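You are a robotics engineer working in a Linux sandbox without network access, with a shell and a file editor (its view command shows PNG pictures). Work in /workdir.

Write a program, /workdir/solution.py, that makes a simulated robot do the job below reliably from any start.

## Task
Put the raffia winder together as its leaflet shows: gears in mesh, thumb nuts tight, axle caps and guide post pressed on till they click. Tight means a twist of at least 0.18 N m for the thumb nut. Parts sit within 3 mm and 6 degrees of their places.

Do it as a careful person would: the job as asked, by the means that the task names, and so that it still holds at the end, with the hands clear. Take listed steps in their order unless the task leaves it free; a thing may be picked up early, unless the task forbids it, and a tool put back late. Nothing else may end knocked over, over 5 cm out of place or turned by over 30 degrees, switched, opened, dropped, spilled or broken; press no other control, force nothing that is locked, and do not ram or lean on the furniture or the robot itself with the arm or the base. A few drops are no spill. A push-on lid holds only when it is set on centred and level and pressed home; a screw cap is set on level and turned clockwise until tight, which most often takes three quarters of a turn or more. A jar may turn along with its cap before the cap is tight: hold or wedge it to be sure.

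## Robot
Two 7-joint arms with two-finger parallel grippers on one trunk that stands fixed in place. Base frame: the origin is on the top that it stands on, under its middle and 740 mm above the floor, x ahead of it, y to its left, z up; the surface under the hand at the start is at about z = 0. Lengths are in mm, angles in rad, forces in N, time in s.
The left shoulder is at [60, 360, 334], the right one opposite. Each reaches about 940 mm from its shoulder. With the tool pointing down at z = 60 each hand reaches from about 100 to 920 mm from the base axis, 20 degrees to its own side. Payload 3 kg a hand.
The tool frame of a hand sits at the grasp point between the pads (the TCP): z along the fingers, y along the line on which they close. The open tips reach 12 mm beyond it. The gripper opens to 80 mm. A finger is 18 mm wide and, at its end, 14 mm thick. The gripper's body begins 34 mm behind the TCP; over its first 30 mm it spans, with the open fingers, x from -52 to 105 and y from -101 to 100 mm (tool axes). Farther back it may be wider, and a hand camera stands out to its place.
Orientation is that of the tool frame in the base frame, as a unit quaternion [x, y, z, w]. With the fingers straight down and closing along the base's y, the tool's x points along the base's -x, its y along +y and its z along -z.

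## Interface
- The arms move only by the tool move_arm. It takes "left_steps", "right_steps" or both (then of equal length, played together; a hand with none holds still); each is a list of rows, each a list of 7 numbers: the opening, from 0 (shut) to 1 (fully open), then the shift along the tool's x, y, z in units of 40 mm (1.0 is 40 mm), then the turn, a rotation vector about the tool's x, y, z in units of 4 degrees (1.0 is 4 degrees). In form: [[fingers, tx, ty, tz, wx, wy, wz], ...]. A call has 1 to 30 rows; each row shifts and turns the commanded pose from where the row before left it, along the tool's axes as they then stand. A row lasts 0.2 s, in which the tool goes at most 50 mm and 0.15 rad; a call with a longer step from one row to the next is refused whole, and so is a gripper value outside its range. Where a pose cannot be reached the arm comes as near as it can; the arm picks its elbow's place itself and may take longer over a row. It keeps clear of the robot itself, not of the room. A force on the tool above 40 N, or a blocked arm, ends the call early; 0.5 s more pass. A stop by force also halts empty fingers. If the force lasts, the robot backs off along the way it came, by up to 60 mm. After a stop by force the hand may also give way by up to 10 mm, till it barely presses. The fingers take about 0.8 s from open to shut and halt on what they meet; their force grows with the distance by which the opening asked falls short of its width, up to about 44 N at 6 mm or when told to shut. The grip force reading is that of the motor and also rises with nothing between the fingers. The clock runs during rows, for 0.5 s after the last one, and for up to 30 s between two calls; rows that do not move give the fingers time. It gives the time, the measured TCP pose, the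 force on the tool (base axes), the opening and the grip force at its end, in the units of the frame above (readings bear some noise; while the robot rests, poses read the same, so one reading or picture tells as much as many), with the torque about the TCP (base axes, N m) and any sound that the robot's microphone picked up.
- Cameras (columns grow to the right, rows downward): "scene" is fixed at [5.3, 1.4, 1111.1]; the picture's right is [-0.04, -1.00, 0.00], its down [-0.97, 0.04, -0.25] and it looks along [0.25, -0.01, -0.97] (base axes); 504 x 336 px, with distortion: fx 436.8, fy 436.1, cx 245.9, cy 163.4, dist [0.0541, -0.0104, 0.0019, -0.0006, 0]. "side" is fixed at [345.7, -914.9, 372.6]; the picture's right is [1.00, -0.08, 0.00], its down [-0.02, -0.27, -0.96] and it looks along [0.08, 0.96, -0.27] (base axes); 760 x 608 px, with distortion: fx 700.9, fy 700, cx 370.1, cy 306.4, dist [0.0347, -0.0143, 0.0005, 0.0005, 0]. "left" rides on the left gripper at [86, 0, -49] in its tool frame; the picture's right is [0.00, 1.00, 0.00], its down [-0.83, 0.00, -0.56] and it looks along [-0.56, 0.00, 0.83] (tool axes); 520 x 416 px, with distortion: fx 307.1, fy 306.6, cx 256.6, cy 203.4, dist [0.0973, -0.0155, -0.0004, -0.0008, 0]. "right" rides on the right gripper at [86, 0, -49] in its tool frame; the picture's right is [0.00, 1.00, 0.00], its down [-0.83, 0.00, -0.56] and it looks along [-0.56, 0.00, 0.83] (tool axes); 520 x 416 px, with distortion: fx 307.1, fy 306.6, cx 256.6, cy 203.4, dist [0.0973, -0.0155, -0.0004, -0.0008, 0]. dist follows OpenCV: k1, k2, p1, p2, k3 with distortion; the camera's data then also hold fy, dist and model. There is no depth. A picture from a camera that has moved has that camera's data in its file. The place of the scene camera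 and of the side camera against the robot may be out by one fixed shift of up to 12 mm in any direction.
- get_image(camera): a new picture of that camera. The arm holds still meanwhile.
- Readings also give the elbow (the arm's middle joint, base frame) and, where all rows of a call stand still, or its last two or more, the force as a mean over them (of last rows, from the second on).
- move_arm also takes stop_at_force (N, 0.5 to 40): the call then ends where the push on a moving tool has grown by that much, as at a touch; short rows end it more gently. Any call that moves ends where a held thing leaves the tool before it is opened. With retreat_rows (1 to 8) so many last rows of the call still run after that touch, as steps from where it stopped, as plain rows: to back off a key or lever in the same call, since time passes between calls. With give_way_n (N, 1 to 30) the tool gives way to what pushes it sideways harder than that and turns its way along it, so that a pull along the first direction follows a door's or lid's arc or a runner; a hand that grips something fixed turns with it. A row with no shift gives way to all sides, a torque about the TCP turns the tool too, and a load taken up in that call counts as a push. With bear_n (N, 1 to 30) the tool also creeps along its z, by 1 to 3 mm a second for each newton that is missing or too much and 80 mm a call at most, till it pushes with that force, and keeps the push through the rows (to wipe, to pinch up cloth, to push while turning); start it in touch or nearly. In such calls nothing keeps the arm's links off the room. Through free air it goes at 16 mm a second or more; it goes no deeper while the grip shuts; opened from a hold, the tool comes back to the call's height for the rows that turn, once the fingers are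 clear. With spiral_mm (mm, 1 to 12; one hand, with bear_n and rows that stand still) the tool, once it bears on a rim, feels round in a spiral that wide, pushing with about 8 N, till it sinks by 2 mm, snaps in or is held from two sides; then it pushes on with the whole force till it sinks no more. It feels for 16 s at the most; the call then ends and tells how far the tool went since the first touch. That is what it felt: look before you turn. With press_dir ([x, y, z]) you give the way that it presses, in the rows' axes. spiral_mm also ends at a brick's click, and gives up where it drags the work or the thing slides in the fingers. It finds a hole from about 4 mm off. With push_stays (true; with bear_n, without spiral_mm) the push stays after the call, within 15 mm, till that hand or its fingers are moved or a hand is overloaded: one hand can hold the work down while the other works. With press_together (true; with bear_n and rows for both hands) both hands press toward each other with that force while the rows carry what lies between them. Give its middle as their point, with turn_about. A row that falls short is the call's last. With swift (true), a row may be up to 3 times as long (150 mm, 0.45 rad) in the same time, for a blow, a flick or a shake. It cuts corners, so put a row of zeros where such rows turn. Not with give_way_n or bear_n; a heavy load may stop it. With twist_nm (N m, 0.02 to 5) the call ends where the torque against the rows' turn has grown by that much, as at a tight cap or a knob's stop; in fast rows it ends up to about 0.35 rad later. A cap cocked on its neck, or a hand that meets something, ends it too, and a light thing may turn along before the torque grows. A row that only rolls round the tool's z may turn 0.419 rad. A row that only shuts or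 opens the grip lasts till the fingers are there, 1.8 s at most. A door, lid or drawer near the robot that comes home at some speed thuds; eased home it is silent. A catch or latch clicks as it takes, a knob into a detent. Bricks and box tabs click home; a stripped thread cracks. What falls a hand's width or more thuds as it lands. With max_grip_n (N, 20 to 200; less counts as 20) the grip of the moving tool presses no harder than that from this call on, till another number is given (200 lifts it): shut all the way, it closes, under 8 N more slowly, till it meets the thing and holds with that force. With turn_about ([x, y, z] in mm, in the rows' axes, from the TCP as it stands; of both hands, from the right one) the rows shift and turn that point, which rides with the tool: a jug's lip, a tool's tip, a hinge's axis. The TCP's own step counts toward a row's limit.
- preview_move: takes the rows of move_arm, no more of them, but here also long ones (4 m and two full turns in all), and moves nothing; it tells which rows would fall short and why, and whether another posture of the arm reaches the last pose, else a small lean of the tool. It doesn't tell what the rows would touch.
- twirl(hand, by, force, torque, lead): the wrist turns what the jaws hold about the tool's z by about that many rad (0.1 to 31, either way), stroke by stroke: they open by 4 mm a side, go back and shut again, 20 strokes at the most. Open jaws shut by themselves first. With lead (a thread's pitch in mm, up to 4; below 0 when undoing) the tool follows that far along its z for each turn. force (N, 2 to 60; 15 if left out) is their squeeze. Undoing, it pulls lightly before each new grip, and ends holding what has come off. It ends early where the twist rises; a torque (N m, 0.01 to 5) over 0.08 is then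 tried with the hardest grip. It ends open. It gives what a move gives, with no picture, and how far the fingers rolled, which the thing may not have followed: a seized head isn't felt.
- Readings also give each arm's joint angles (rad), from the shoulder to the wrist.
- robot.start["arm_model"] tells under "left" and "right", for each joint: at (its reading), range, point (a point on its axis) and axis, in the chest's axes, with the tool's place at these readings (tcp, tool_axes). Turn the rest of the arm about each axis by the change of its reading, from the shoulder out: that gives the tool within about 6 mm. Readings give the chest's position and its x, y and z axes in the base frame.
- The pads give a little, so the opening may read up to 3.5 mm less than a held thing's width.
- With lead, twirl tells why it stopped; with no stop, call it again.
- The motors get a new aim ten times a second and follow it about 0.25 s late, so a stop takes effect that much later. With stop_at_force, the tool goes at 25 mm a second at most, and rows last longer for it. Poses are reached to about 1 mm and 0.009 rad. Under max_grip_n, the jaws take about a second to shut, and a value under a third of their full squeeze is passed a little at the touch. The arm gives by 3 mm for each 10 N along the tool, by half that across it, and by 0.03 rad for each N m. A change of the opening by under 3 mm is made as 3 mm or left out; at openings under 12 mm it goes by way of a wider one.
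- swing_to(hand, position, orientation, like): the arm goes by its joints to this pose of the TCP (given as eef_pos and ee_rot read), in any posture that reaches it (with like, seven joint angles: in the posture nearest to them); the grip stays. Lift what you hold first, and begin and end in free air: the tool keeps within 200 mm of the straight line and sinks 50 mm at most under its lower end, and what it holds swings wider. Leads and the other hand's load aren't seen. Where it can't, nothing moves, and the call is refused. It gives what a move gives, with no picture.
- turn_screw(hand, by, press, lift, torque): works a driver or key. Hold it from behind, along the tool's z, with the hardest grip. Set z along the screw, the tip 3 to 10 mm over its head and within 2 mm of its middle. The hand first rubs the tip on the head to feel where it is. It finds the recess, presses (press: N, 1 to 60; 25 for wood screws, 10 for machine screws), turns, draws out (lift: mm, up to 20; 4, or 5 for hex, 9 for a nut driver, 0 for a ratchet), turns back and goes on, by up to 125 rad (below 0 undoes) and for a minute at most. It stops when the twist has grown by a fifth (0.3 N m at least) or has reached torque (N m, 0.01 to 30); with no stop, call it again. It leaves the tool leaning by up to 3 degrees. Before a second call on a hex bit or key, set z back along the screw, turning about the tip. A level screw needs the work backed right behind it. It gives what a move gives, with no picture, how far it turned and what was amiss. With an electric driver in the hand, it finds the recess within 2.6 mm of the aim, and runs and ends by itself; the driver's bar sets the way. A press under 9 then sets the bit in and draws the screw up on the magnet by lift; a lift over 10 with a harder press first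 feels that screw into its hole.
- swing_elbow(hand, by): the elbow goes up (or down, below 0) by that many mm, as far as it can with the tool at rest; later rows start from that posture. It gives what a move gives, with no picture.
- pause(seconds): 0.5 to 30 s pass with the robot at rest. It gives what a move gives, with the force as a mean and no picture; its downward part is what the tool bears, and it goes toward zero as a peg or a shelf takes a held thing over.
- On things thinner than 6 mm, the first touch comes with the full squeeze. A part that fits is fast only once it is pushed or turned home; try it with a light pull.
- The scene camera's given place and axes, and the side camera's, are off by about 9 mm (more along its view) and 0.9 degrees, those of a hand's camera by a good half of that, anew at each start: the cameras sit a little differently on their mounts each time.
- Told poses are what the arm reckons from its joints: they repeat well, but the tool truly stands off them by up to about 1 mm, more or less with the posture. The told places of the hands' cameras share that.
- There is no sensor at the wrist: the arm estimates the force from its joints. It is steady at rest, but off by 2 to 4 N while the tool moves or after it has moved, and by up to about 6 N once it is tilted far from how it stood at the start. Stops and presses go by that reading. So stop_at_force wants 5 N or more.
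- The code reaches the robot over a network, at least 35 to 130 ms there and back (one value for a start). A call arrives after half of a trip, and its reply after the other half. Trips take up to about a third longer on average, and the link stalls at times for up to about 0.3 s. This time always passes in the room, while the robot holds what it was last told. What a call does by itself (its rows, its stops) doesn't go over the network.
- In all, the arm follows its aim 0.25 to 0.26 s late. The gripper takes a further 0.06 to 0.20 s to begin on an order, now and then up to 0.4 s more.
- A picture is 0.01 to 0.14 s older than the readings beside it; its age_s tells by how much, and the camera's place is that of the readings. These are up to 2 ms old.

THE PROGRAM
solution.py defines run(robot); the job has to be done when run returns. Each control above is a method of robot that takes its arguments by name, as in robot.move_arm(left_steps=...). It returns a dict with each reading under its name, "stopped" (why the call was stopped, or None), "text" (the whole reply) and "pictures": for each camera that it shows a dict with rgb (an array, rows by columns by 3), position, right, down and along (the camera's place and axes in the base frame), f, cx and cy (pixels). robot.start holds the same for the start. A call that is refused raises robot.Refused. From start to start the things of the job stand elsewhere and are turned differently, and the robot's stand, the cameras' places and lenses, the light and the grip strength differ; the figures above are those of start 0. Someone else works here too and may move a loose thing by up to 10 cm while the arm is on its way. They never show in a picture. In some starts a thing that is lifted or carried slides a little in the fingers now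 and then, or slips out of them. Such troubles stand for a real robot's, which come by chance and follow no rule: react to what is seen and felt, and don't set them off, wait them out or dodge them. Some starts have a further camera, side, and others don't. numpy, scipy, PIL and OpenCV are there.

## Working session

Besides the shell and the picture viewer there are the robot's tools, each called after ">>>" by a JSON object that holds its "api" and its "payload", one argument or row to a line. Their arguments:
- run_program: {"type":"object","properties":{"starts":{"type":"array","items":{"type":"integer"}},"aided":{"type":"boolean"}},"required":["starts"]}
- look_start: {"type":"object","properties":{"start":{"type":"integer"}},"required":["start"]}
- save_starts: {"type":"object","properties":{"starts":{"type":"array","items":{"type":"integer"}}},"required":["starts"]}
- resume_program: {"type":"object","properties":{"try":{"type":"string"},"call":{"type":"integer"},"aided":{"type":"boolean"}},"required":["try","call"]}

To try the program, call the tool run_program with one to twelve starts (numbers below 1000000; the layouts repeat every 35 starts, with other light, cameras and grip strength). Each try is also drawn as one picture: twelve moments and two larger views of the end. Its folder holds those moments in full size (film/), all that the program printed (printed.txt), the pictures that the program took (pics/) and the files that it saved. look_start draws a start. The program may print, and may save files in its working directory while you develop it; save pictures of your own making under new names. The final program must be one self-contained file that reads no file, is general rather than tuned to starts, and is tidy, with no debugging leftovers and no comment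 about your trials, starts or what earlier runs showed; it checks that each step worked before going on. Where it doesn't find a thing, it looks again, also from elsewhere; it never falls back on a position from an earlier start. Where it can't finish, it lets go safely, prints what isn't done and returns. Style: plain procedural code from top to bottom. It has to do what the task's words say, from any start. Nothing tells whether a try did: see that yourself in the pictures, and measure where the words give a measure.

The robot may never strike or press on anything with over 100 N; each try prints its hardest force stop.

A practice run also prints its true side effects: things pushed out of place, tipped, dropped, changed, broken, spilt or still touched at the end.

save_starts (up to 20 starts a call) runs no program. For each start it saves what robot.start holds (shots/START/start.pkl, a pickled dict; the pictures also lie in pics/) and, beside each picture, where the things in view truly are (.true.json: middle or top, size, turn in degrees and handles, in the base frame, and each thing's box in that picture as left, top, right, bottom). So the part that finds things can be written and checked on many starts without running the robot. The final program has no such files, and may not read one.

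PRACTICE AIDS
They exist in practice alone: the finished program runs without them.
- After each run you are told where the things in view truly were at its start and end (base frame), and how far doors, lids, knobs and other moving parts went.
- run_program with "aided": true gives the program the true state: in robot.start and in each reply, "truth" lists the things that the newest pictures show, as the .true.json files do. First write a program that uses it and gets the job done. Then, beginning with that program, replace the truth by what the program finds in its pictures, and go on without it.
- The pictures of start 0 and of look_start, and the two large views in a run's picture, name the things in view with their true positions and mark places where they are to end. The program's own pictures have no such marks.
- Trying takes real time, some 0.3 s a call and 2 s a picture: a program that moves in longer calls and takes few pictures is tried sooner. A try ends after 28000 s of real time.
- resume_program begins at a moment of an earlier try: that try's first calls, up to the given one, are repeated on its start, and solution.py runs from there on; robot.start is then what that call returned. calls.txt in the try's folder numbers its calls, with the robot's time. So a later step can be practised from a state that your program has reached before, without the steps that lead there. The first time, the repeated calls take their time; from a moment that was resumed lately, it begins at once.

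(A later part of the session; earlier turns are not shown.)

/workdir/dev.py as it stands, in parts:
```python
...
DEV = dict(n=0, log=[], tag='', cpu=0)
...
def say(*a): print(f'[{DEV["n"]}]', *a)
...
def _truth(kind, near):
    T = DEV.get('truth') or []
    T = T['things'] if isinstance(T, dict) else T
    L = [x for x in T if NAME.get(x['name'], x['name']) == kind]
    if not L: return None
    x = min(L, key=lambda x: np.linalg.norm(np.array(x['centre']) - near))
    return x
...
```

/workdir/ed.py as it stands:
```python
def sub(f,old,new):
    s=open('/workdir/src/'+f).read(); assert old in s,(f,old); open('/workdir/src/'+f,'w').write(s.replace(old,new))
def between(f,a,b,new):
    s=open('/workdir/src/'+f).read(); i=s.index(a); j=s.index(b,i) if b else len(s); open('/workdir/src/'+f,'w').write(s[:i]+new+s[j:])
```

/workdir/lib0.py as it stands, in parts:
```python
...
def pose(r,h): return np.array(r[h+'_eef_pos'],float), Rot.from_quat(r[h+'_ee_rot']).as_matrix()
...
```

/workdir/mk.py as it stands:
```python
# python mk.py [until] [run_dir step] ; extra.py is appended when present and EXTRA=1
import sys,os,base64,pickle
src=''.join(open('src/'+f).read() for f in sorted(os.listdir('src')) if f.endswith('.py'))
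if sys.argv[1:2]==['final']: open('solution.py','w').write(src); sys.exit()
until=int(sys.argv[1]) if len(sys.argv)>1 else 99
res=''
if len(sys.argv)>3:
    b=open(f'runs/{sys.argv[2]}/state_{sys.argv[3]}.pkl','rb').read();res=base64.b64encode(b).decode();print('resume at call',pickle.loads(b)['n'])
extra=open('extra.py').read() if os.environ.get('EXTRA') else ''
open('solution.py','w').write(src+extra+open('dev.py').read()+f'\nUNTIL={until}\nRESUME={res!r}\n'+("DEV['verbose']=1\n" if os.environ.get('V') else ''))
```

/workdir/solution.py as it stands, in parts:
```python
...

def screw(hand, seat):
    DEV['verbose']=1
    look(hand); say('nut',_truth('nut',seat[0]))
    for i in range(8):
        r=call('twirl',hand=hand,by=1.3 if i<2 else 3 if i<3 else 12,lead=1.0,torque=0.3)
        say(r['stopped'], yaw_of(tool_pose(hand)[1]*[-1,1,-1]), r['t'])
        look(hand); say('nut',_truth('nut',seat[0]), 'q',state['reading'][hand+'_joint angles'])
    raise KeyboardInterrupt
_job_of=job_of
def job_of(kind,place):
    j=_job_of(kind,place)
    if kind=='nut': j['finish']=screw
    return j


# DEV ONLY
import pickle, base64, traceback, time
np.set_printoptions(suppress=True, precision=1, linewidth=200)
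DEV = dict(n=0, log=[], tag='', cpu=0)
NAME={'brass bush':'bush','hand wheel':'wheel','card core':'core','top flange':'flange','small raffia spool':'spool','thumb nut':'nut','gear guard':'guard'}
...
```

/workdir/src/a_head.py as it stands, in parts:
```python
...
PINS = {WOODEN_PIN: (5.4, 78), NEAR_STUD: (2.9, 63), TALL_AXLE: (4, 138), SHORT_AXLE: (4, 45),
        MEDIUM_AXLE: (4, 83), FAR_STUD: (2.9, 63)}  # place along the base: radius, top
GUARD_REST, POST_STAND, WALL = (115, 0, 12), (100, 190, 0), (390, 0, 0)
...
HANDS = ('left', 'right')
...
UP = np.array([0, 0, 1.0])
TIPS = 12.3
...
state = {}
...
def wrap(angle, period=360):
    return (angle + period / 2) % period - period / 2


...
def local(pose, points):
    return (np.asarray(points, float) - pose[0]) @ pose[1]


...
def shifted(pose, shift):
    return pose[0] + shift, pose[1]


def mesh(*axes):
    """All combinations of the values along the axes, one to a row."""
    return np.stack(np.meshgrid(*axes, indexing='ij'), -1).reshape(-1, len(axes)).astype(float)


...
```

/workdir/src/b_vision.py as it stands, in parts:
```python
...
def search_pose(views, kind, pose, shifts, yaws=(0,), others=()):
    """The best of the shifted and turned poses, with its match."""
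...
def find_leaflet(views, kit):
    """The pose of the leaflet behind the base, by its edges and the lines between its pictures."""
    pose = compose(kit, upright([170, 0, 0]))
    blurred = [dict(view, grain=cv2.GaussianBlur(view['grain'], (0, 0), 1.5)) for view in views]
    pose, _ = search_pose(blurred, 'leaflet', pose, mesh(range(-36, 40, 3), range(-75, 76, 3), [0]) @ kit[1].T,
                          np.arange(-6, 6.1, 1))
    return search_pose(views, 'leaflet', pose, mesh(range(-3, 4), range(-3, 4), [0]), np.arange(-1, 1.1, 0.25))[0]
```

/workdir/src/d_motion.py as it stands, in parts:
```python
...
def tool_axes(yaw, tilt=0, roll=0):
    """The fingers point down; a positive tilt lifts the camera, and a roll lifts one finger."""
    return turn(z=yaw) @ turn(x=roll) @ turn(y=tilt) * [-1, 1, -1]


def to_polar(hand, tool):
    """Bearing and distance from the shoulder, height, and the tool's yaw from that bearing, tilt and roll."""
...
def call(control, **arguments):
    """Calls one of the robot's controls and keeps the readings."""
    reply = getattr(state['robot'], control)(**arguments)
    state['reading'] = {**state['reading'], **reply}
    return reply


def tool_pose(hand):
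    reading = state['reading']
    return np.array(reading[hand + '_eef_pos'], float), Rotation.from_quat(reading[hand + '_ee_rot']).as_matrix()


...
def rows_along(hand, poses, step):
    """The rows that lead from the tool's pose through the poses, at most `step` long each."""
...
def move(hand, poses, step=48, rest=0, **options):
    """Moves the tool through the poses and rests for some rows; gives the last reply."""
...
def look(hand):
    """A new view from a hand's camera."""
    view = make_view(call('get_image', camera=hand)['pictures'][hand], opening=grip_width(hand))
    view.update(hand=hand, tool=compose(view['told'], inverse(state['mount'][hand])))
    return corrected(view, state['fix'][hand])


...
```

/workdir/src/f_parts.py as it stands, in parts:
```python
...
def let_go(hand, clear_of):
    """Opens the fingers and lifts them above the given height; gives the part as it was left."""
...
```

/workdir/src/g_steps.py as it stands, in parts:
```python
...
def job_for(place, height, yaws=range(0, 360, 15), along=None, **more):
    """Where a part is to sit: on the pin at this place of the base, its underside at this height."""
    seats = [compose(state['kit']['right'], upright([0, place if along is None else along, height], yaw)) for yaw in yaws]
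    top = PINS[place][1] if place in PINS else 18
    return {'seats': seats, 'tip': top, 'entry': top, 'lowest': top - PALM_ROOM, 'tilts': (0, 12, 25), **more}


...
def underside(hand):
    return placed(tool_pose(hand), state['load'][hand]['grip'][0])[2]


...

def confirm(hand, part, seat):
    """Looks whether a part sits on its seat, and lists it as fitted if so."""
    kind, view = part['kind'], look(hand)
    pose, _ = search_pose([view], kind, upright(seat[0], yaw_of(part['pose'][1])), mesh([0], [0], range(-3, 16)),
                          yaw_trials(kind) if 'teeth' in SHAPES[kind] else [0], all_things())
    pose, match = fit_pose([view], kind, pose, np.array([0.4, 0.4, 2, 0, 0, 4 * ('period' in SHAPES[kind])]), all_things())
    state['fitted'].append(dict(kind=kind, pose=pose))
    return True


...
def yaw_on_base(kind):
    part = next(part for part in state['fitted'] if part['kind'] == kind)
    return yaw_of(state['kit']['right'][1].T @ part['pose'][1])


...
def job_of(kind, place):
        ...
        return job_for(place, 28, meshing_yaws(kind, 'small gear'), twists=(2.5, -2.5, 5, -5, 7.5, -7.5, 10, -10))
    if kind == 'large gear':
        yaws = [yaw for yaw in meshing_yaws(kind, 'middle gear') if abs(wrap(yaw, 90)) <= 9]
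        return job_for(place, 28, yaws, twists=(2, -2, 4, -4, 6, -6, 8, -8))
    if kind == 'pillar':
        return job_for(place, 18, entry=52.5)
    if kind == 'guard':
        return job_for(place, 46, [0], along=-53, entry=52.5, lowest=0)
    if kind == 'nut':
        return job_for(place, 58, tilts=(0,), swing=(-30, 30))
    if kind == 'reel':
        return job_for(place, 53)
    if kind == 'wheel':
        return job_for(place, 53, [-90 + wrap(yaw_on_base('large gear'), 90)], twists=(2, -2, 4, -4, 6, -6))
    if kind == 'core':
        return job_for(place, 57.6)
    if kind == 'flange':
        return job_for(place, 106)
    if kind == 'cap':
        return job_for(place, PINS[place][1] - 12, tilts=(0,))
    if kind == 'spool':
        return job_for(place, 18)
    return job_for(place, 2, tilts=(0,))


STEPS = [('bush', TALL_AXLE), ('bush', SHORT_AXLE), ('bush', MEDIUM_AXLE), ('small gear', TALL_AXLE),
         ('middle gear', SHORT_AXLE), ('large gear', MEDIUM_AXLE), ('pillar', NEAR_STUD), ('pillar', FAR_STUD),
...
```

```bash
cd /workdir; cut -c1-430 runs/021_start0/printed.txt
```

```text
[318] ===== 9 nut t 551.5
[320]   move_ r [ 394.2 -234.    76.5] F [-1.1 -1.2 -1.4] Mz 0.31 w 37.2 |  | 
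[322]   move_ r [ 392.8 -236.9   16.4] F [ 1.  -1.1  0.1] Mz 0.19 w 37.2 |  | 
[323]   move_ r [ 392.8 -237.    16.5] F [ 1.6 -1.3 -0.6] Mz 0.25 w 24.7 |  | 
[324]   move_ r [ 392.2 -235.8   76.6] F [-1.  -0.9 -3.2] Mz -0.21 w 24.7 |  | 
[324] pick nut [ 392.6 -236.4   -0.2] r357 y-6 t0 ro0 score 0.74 True w 24.7 err [-0.4 -0.4 -0.4] tilt 0
[326]   move_ r [385.  -93.4  93.2] F [-1.8 -2.1 -0.5] Mz 0.15 w 24.7 |  | 
[327] grip 0.62 moved [-0.1 -0.  -0.2] [0. 0. 0.] err [ 0.1 -0.4 -0.5] tilt 0
[327] over r420 y20 t0 ro1 seat [384.9 -93.7  58.6] shift [ 0.1 -0.2  0.6]
[328]   move_ r [385.2 -93.1  83.3] F [ 0.8 -2.  -1.3] Mz 0.29 w 24.7 |  | 
[329]   move_ r [385.2 -94.6  84.3] F [ 0.4 -2.9 -2.8] Mz 0.25 w 24.7 |  | 
[330]   move_ r [385.1 -94.4  83.2] F [-0.7 -2.9 -2.1] Mz 0.16 w 24.7 |  | 
[331]   move_ r [385.  -93.4  83.1] F [ 0.1 -2.1 -2.2] Mz 0.11 w 24.7 |  | 
[332]   move_ r [385.4 -93.4  74.5] F [ 0.7 -3.  -1.6] Mz 0.17 w 24.5 | row 4 (right hand): the force on the tool changed by as much as was asked; the comma | 
[332] lowered to 58.0 off [0.5 0.5]
[333] nut {'name': 'thumb nut', 'centre': [385.0, -93.0, 65.0], 'size': [26.0, 26.0, 14.0], 'yaw': 139.0, 'tilt': 0, 'foot_top_z': [58.0, 72.0]}
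[334]   twirl r [385.6 -93.7  74.3] F [-0.2 -0.7 -2.4] Mz 0.17 w 38.8 |  | fingers rolled: 1.292 strokes: 2
[334] None -14.13628010181279 579.8
[335] nut {'name': 'thumb nut', 'centre': [385.0, -93.0, 65.0], 'size': [26.0, 26.0, 14.0], 'yaw': 63.0, 'tilt': 0, 'foot_top_z': [58.0, 72.0]} q [0.452, 0.211, 0.204, 2.651, -0.115, 0.284, 1.011]
[336]   twirl r [385.2 -93.8  74. ] F [-0.3 -1.5 -0.3] Mz 0.16 w 38.8 |  | fingers rolled: 1.292 strokes: 2
[336] None -89.10920017086251 587.9
[337] nut {'name': 'thumb nut', 'centre': [385.0, -93.0, 64.0], 'size': [26.0, 26.0, 14.0], 'yaw': -12.0, 'tilt': 0, 'foot_top_z': [57.0, 71.0]} q [0.953, 0.213, -0.229, 2.651, 0.199, 0.283, 2.091]
[338]   twirl r [385.  -93.6  73.5] F [-0.1 -1.5 -1.2] Mz 0.04 w 38.8 |  | fingers rolled: 3.002 strokes: 3
[338] None -81.2398790898727 613.3
[339] nut {'name': 'thumb nut', 'centre': [385.0, -93.0, 64.0], 'size': [26.0, 26.0, 14.0], 'yaw': 175.0, 'tilt': 0, 'foot_top_z': [57.0, 71.0]} q [1.412, 0.272, -0.623, 2.63, 0.539, 0.321, 1.712]
[340]   twirl r [384.8 -93.5  72. ] F [ 0.3 -0.7 -0.4] Mz 0.18 w 38.8 |  | fingers rolled: 12.008 strokes: 5
[340] None -49.28619043629311 665.6
[341] nut {'name': 'thumb nut', 'centre': [385.0, -93.0, 62.0], 'size': [26.0, 26.0, 14.0], 'yaw': -154.0, 'tilt': 0, 'foot_top_z': [55.0, 69.0]} q [1.042, 0.225, -0.304, 2.653, 0.244, 0.269, 1.372]
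[342]   twirl r [385.1 -93.5  69.3] F [1.2 0.3 0.4] Mz 0.14 w 38.8 |  | fingers rolled: 12.008 strokes: 5
[342] None -17.60560891918196 718.1
[343] nut {'name': 'thumb nut', 'centre': [385.0, -93.0, 60.0], 'size': [26.0, 26.0, 14.0], 'yaw': -123.0, 'tilt': 0, 'foot_top_z': [53.0, 67.0]} q [1.066, 0.237, -0.321, 2.648, 0.272, 0.265, 0.798]
[344]   twirl r [385.2 -93.3  68.4] F [ 0.9 -1.4 -1.6] Mz 0.07 w 39.1 |  | fingers rolled: 12.008 strokes: 6
[344] None 15.174138140665129 773.4
[345] nut {'name': 'thumb nut', 'centre': [385.0, -93.0, 59.0], 'size': [26.0, 26.0, 14.0], 'yaw': 155.0, 'tilt': 0, 'foot_top_z': [52.0, 66.0]} q [0.922, 0.23, -0.199, 2.651, 0.15, 0.258, 0.318]
[346]   twirl r [385.1 -93.4  68. ] F [-0.4 -1.  -0.4] Mz -0.06 w 39.8 | t the wrist rose to the torque asked for | fingers rolled: 3.613 strokes: 4
[346] the twist at the wrist rose to the torque asked for -13.55356566070683 803.5
[347] nut {'name': 'thumb nut', 'centre': [385.0, -93.0, 59.0], 'size': [26.0, 26.0, 14.0], 'yaw': 151.0, 'tilt': 0, 'foot_top_z': [52.0, 66.0]} q [1.012, 0.237, -0.278, 2.648, 0.199, 0.265, 0.787]
[348]   twirl r [385.4 -93.6  68. ] F [ 0.5 -1.5  0.1] Mz 0.17 w 39.1 |  | fingers rolled: 9.582 strokes: 6
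[348] None 37.08733867334391 863.5
[349] nut {'name': 'thumb nut', 'centre': [385.0, -93.0, 59.0], 'size': [26.0, 26.0, 14.0], 'yaw': 149.0, 'tilt': 0, 'foot_top_z': [52.0, 66.0]} q [0.635, 0.227, 0.038, 2.648, -0.094, 0.269, 0.117]
[349] end t 863.5 cpu 3
```

```bash
cd /workdir; export OMP_NUM_THREADS=1 OPENBLAS_NUM_THREADS=1; python - <<'E'
from ed import *
sub('b_vision.py',"""    return search_pose(views, 'leaflet', pose, mesh(range(-3, 4), range(-3, 4), [0]), np.arange(-1, 1.1, 0.25))[0]""",
"""    pose, _ = search_pose(views, 'leaflet', pose, mesh(range(-3, 4), range(-3, 4), [0]), np.arange(-1, 1.1, 0.25))
    return shifted(pose, kit[1][:, 0] * max(0, GUARD_REST[0] + 43 - local(kit, pose[0])[0]))""")
between('g_steps.py',"    if kind == 'nut':","STEPS =","""    if kind == 'nut':
        return job_for(place, 58, tilts=(0,), swing=(-48, 48), finish=screw)
    if kind == 'reel':
        return job_for(place, 52.7, entry=126, twists=(12, 24, 36, 48, 60, 72, 84))
    if kind == 'wheel':
        return job_for(place, 52.7, [-90 + wrap(yaw_on_base('large gear'), 90)], twists=(2, -2, 4, -4, 6, -6))
    if kind == 'core':
        return job_for(place, 57.3, entry=106)
    if kind == 'flange':
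        return job_for(place, 105.3)
    if kind == 'cap':
        return job_for(place, PINS[place][1] - 8, tilts=(0,), lowest=0, finish=press)
    if kind == 'spool':
        return job_for(place, 18)
    return job_for(place, 5, tilts=(0,), entry=11, finish=press)


""")
sub('g_steps.py',"def confirm(",'''def screw(hand, seat):
    """Turns a thumb nut down in short strokes, until the twist shows twice running that it is tight."""
    end = seat[0] + UP * (TIPS - 2), tool_axes(to_polar(hand, tool_pose(hand))[[0, 3]].sum() - 48)
    wide, tight = [34 / 80, 0, 0, 0, 0, 0], [22.5 / 80, 0, 0, 0, 0, 0]
    stroke = [wide + [-6]] * 4 + [tight + [0]] + [tight + [6]] * 4 + [tight + [0]] * 2
    state['opening'][hand], twists = 34, []
    for _ in range(30):
        reply = call('move_arm', **{hand + '_steps': [wide + [0]] + rows_along(hand, [end], 48) + stroke})
        twists.append(reply[hand + '_moment'][2])
        if len(twists) > 4 and min(twists[-2:]) > np.median(twists[:-2]) + 0.25:
            break


def press(hand, seat):
    """Presses a cap or the post on until it clicks."""
    move(hand, [shifted(tool_pose(hand), -14 * UP)], step=2, stop_at_force=30)


def confirm(''')
E
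cat > extra.py <<'E'

_screw=screw
def screw(hand, seat):
    c=call
    def cc(*a,**k):
        r=c(*a,**k); DEV['k']=DEV.get('k',0)+1
        if DEV['k']>19 and a[0]=='move_arm' and not DEV.get('second'): look(hand); say('nut',_truth('nut',seat[0]),r['t'],r[hand+'_grasp_force'])
        return r
    globals()['call']=cc
    _screw(hand,seat)
    globals()['call']=c;DEV['second']=1
_fit=fit
def fit(kind,job):
    try: _fit(kind,job)
    except Trouble as e:
        say('TROUBLE',e)
        for h in HANDS:
            if state['load'][h]:
                look(h); p=let_go(h,140)
        state['fitted'].append(dict(kind=kind,pose=job['seats'][0]))
_press=press
def press(hand,seat):
    k=state['load'][hand]['kind']
    look(hand);say(_truth(k,seat[0]),underside(hand))
    _press(hand,seat)
    look(hand);say(_truth(k,seat[0]),underside(hand))
E
EXTRA=1 V=1 python mk.py 99 020_start0 9
```

```text
resume at call 318
```

>>> {"api": "resume_program", "payload": {
  "try": "020_start0",
  "call": 318,
  "aided": true
}}

```text
start 0: the program ran to its end; ended at 1149 s after 273 calls; force stops 0; side effects: none; picture: runs/022_start0/film.png
truly, at the start (base frame, mm): brass bush middle [229.0, -190.0, 5.0], turned 81.0 degrees; brass bush middle [347.0, 362.0, 5.0], turned 159.0 degrees; brass bush middle [308.0, -293.0, 5.0], turned -148.0 degrees; large gear middle [498.0, -368.0, 20.0], turned -146.0 degrees; small gear middle [231.0, -357.0, 20.0], turned -77.0 degrees; middle gear middle [374.0, -377.0, 9.0], turned 19.0 degrees; pillar middle [137.0, 217.0, 14.0], turned -54.0 degrees; pillar middle [178.0, 302.0, 14.0], turned -158.0 degrees; gear guard middle [500.0, 65.0, 15.0], turned -90.0 degrees; hand wheel middle [252.0, -92.0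, 20.0], turned 174.0 degrees; reel middle [488.0, 344.0, 27.0], turned 20.0 degrees; card core middle [85.0, 220.0, 24.0], turned -173.0 degrees; top flange middle [216.0, 163.0, 9.0], turned -141.0 degrees; small raffia spool middle [179.0, 431.0, 25.0], turned -76.0 degrees; thumb nut middle [244.0, 78.0, 7.0], turned -33.0 degrees; thumb nut middle [393.0, -236.0, 7.0], turned 96.0 degrees
truly, at the end (base frame, mm): large gear middle [385.0, -30.0, 48.0], turned -93.0 degrees; small gear middle [385.0, 63.0, 48.0], turned 18.0 degrees; middle gear middle [385.0, 24.0, 37.0], turned -88.0 degrees; pillar middle [385.0, 117.0, 32.0], turned 52.0 degrees; pillar middle [385.0, -93.0, 32.0], turned 113.0 degrees; gear guard middle [384.0, 13.0, 49.0], turned -90.0 degrees; hand wheel middle [386.0, -30.0, 74.0], turned -93.0 degrees; reel middle [385.0, 63.0, 80.0], turned 20.0 degrees; card core middle [385.0, 64.0, 83.0], turned 156.0 degrees; top flange middle [385.0, 63.0, 115.0], turned 174.0 degrees; small raffia spool middle [385.0, 213.0, 43.0], turned 178.0 degrees; thumb nut middle [385.0, 117.0, 59.0], turned 52.0 degrees; thumb nut middle [385.0, -93.0, 60.0], turned -123.0 degrees; axle cap middle [385.0, 63.0, 136.0], turned 137.0 degrees; axle cap middle [385.0, -30.0, 80.0], turned 1.0 degrees; guide post middle [385.0, 163.0, 51.0], turned -150.0 degrees
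2 err [-0.5  0.5  0.2] tilt 0
[562]   move_ l [385.3 214.3 135.5] F [ 1.6 -1.8  2.6] Mz 0.05 w 50.2 |  | 
[563] grip 0.38 moved [ 0.  0. -0.] [0. 0. 0.] err [ 0.3  1.5 -0.6] tilt 0
[563] over l356 y-81 t-0 ro0 seat [384.5 214.   18.2] shift [-0.5  1.4  0.2]
[564]   move_ l [384.7 214.  125.2] F [ 1.7 -0.9 -0.2] Mz 0.14 w 50.2 |  | 
[565]   move_ l [384.6 212.8 125. ] F [ 1.7 -0.2 -0.3] Mz 0.19 w 50.2 |  | 
[566]   move_ l [384.7 213.9 125. ] F [ 1.8 -1.3 -0.3] Mz 0.25 w 50.2 |  | 
[567]   move_ l [383.5 213.9 124.6] F [ 1.7 -1.3 -0.1] Mz 0.25 w 50.2 |  | 
[568]   move_ l [384.2 213.8  61.1] F [-0.3 -1.2  5.9] Mz 0.0 w 50.2 |  | 
[568] lowered to 18.2 off [-0.2  0.3]
[569]   move_ l [384.5 213.8  61.1] F [ 0.2 -1.3  1.2] Mz 0.0 w 59.2 |  | 
[570]   move_ l [383.4 213.7 106. ] F [ 1.2 -2.1  0.7] Mz -0.21 w 59.2 |  | 
[571] confirm True [ 0.2  0.3 -0.8] yaw -105.0 -105.0 score 0 err [-0.2  1.2 -0.7] tilt 0
[571] ===== 18 post t 1122.4
[573]   move_ l [485.3 254.8 147.3] F [-0.9 -3.2  1. ] Mz -0.07 w 35.0 |  | 
[575]   move_ l [485.6 255.7  89. ] F [ 0.6 -1.7  0.3] Mz 0.24 w 35.0 |  | 
[576]   move_ l [485.6 255.8  89. ] F [ 0.7 -1.6  0.7] Mz 0.25 w 21.8 |  | 
[577]   move_ l [485.3 255.5 148.2] F [ 0.9  0.  -1.2] Mz -0.04 w 21.8 |  | 
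[577] pick post [485.7 255.6  -0.1] l438 y14 t0 ro0 score 1 True w 21.8 
[579]   move_ l [385.2 164.8 120.5] F [ 0.2 -0.1  0.5] Mz 0.13 w 21.8 |  | 
[580] grip 0.4 moved [ 0.4  0.2 -3.4] [0.  0.3 0. ] 
[580] over l379 y-29 t0 ro0 seat [384.8 164.    5.3] shift [-0.1  1.5  0.3]
[581]   move_ l [384.4 164.  101.2] F [ 0.6 -0.4  1.4] Mz 0.14 w 21.8 |  | 
[582]   move_ l [384.3 164.  101.2] F [ 0.3 -0.4  1.5] Mz 0.12 w 21.8 |  | 
[583]   move_ l [385.2 163.5 100.2] F [-0.1 -0.4  2.3] Mz 0.08 w 21.8 |  | 
[584]   move_ l [385.  164.8 100.5] F [ 0.6 -2.2  0.5] Mz 0.03 w 21.8 |  | 
[585]   move_ l [385.  164.3  90.2] F [-1.9 -1.6 -0.5] Mz -0.04 w 21.8 | row 4 (left hand): the force on the tool changed by as much as was asked; the comman | 
[585] lowered to 4.6 off [0.1 0.3]
[586] None 4.552200645788417
[587]   move_ l [385.3 163.2  88.9] F [-0.9 -2.8 -0.9] Mz -0.03 w 21.8 | row 8 (left hand): the force on the tool changed by as much as was asked; the comman | heard: snap
[588] None 3.252677128446507
[589]   move_ l [385.1 164.3  88.6] F [-1.8 -0.1 -0.6] Mz -0.06 w 29.8 |  | 
[590]   move_ l [384.6 164.7 133.7] F [ 1.4 -0.1 -1.5] Mz 0.02 w 29.8 |  | 
[591] confirm True [ 0.2 -0.1 -1.8] yaw -59.7 -59.7 score 0 
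[591] end t 1148.8 cpu 22
```

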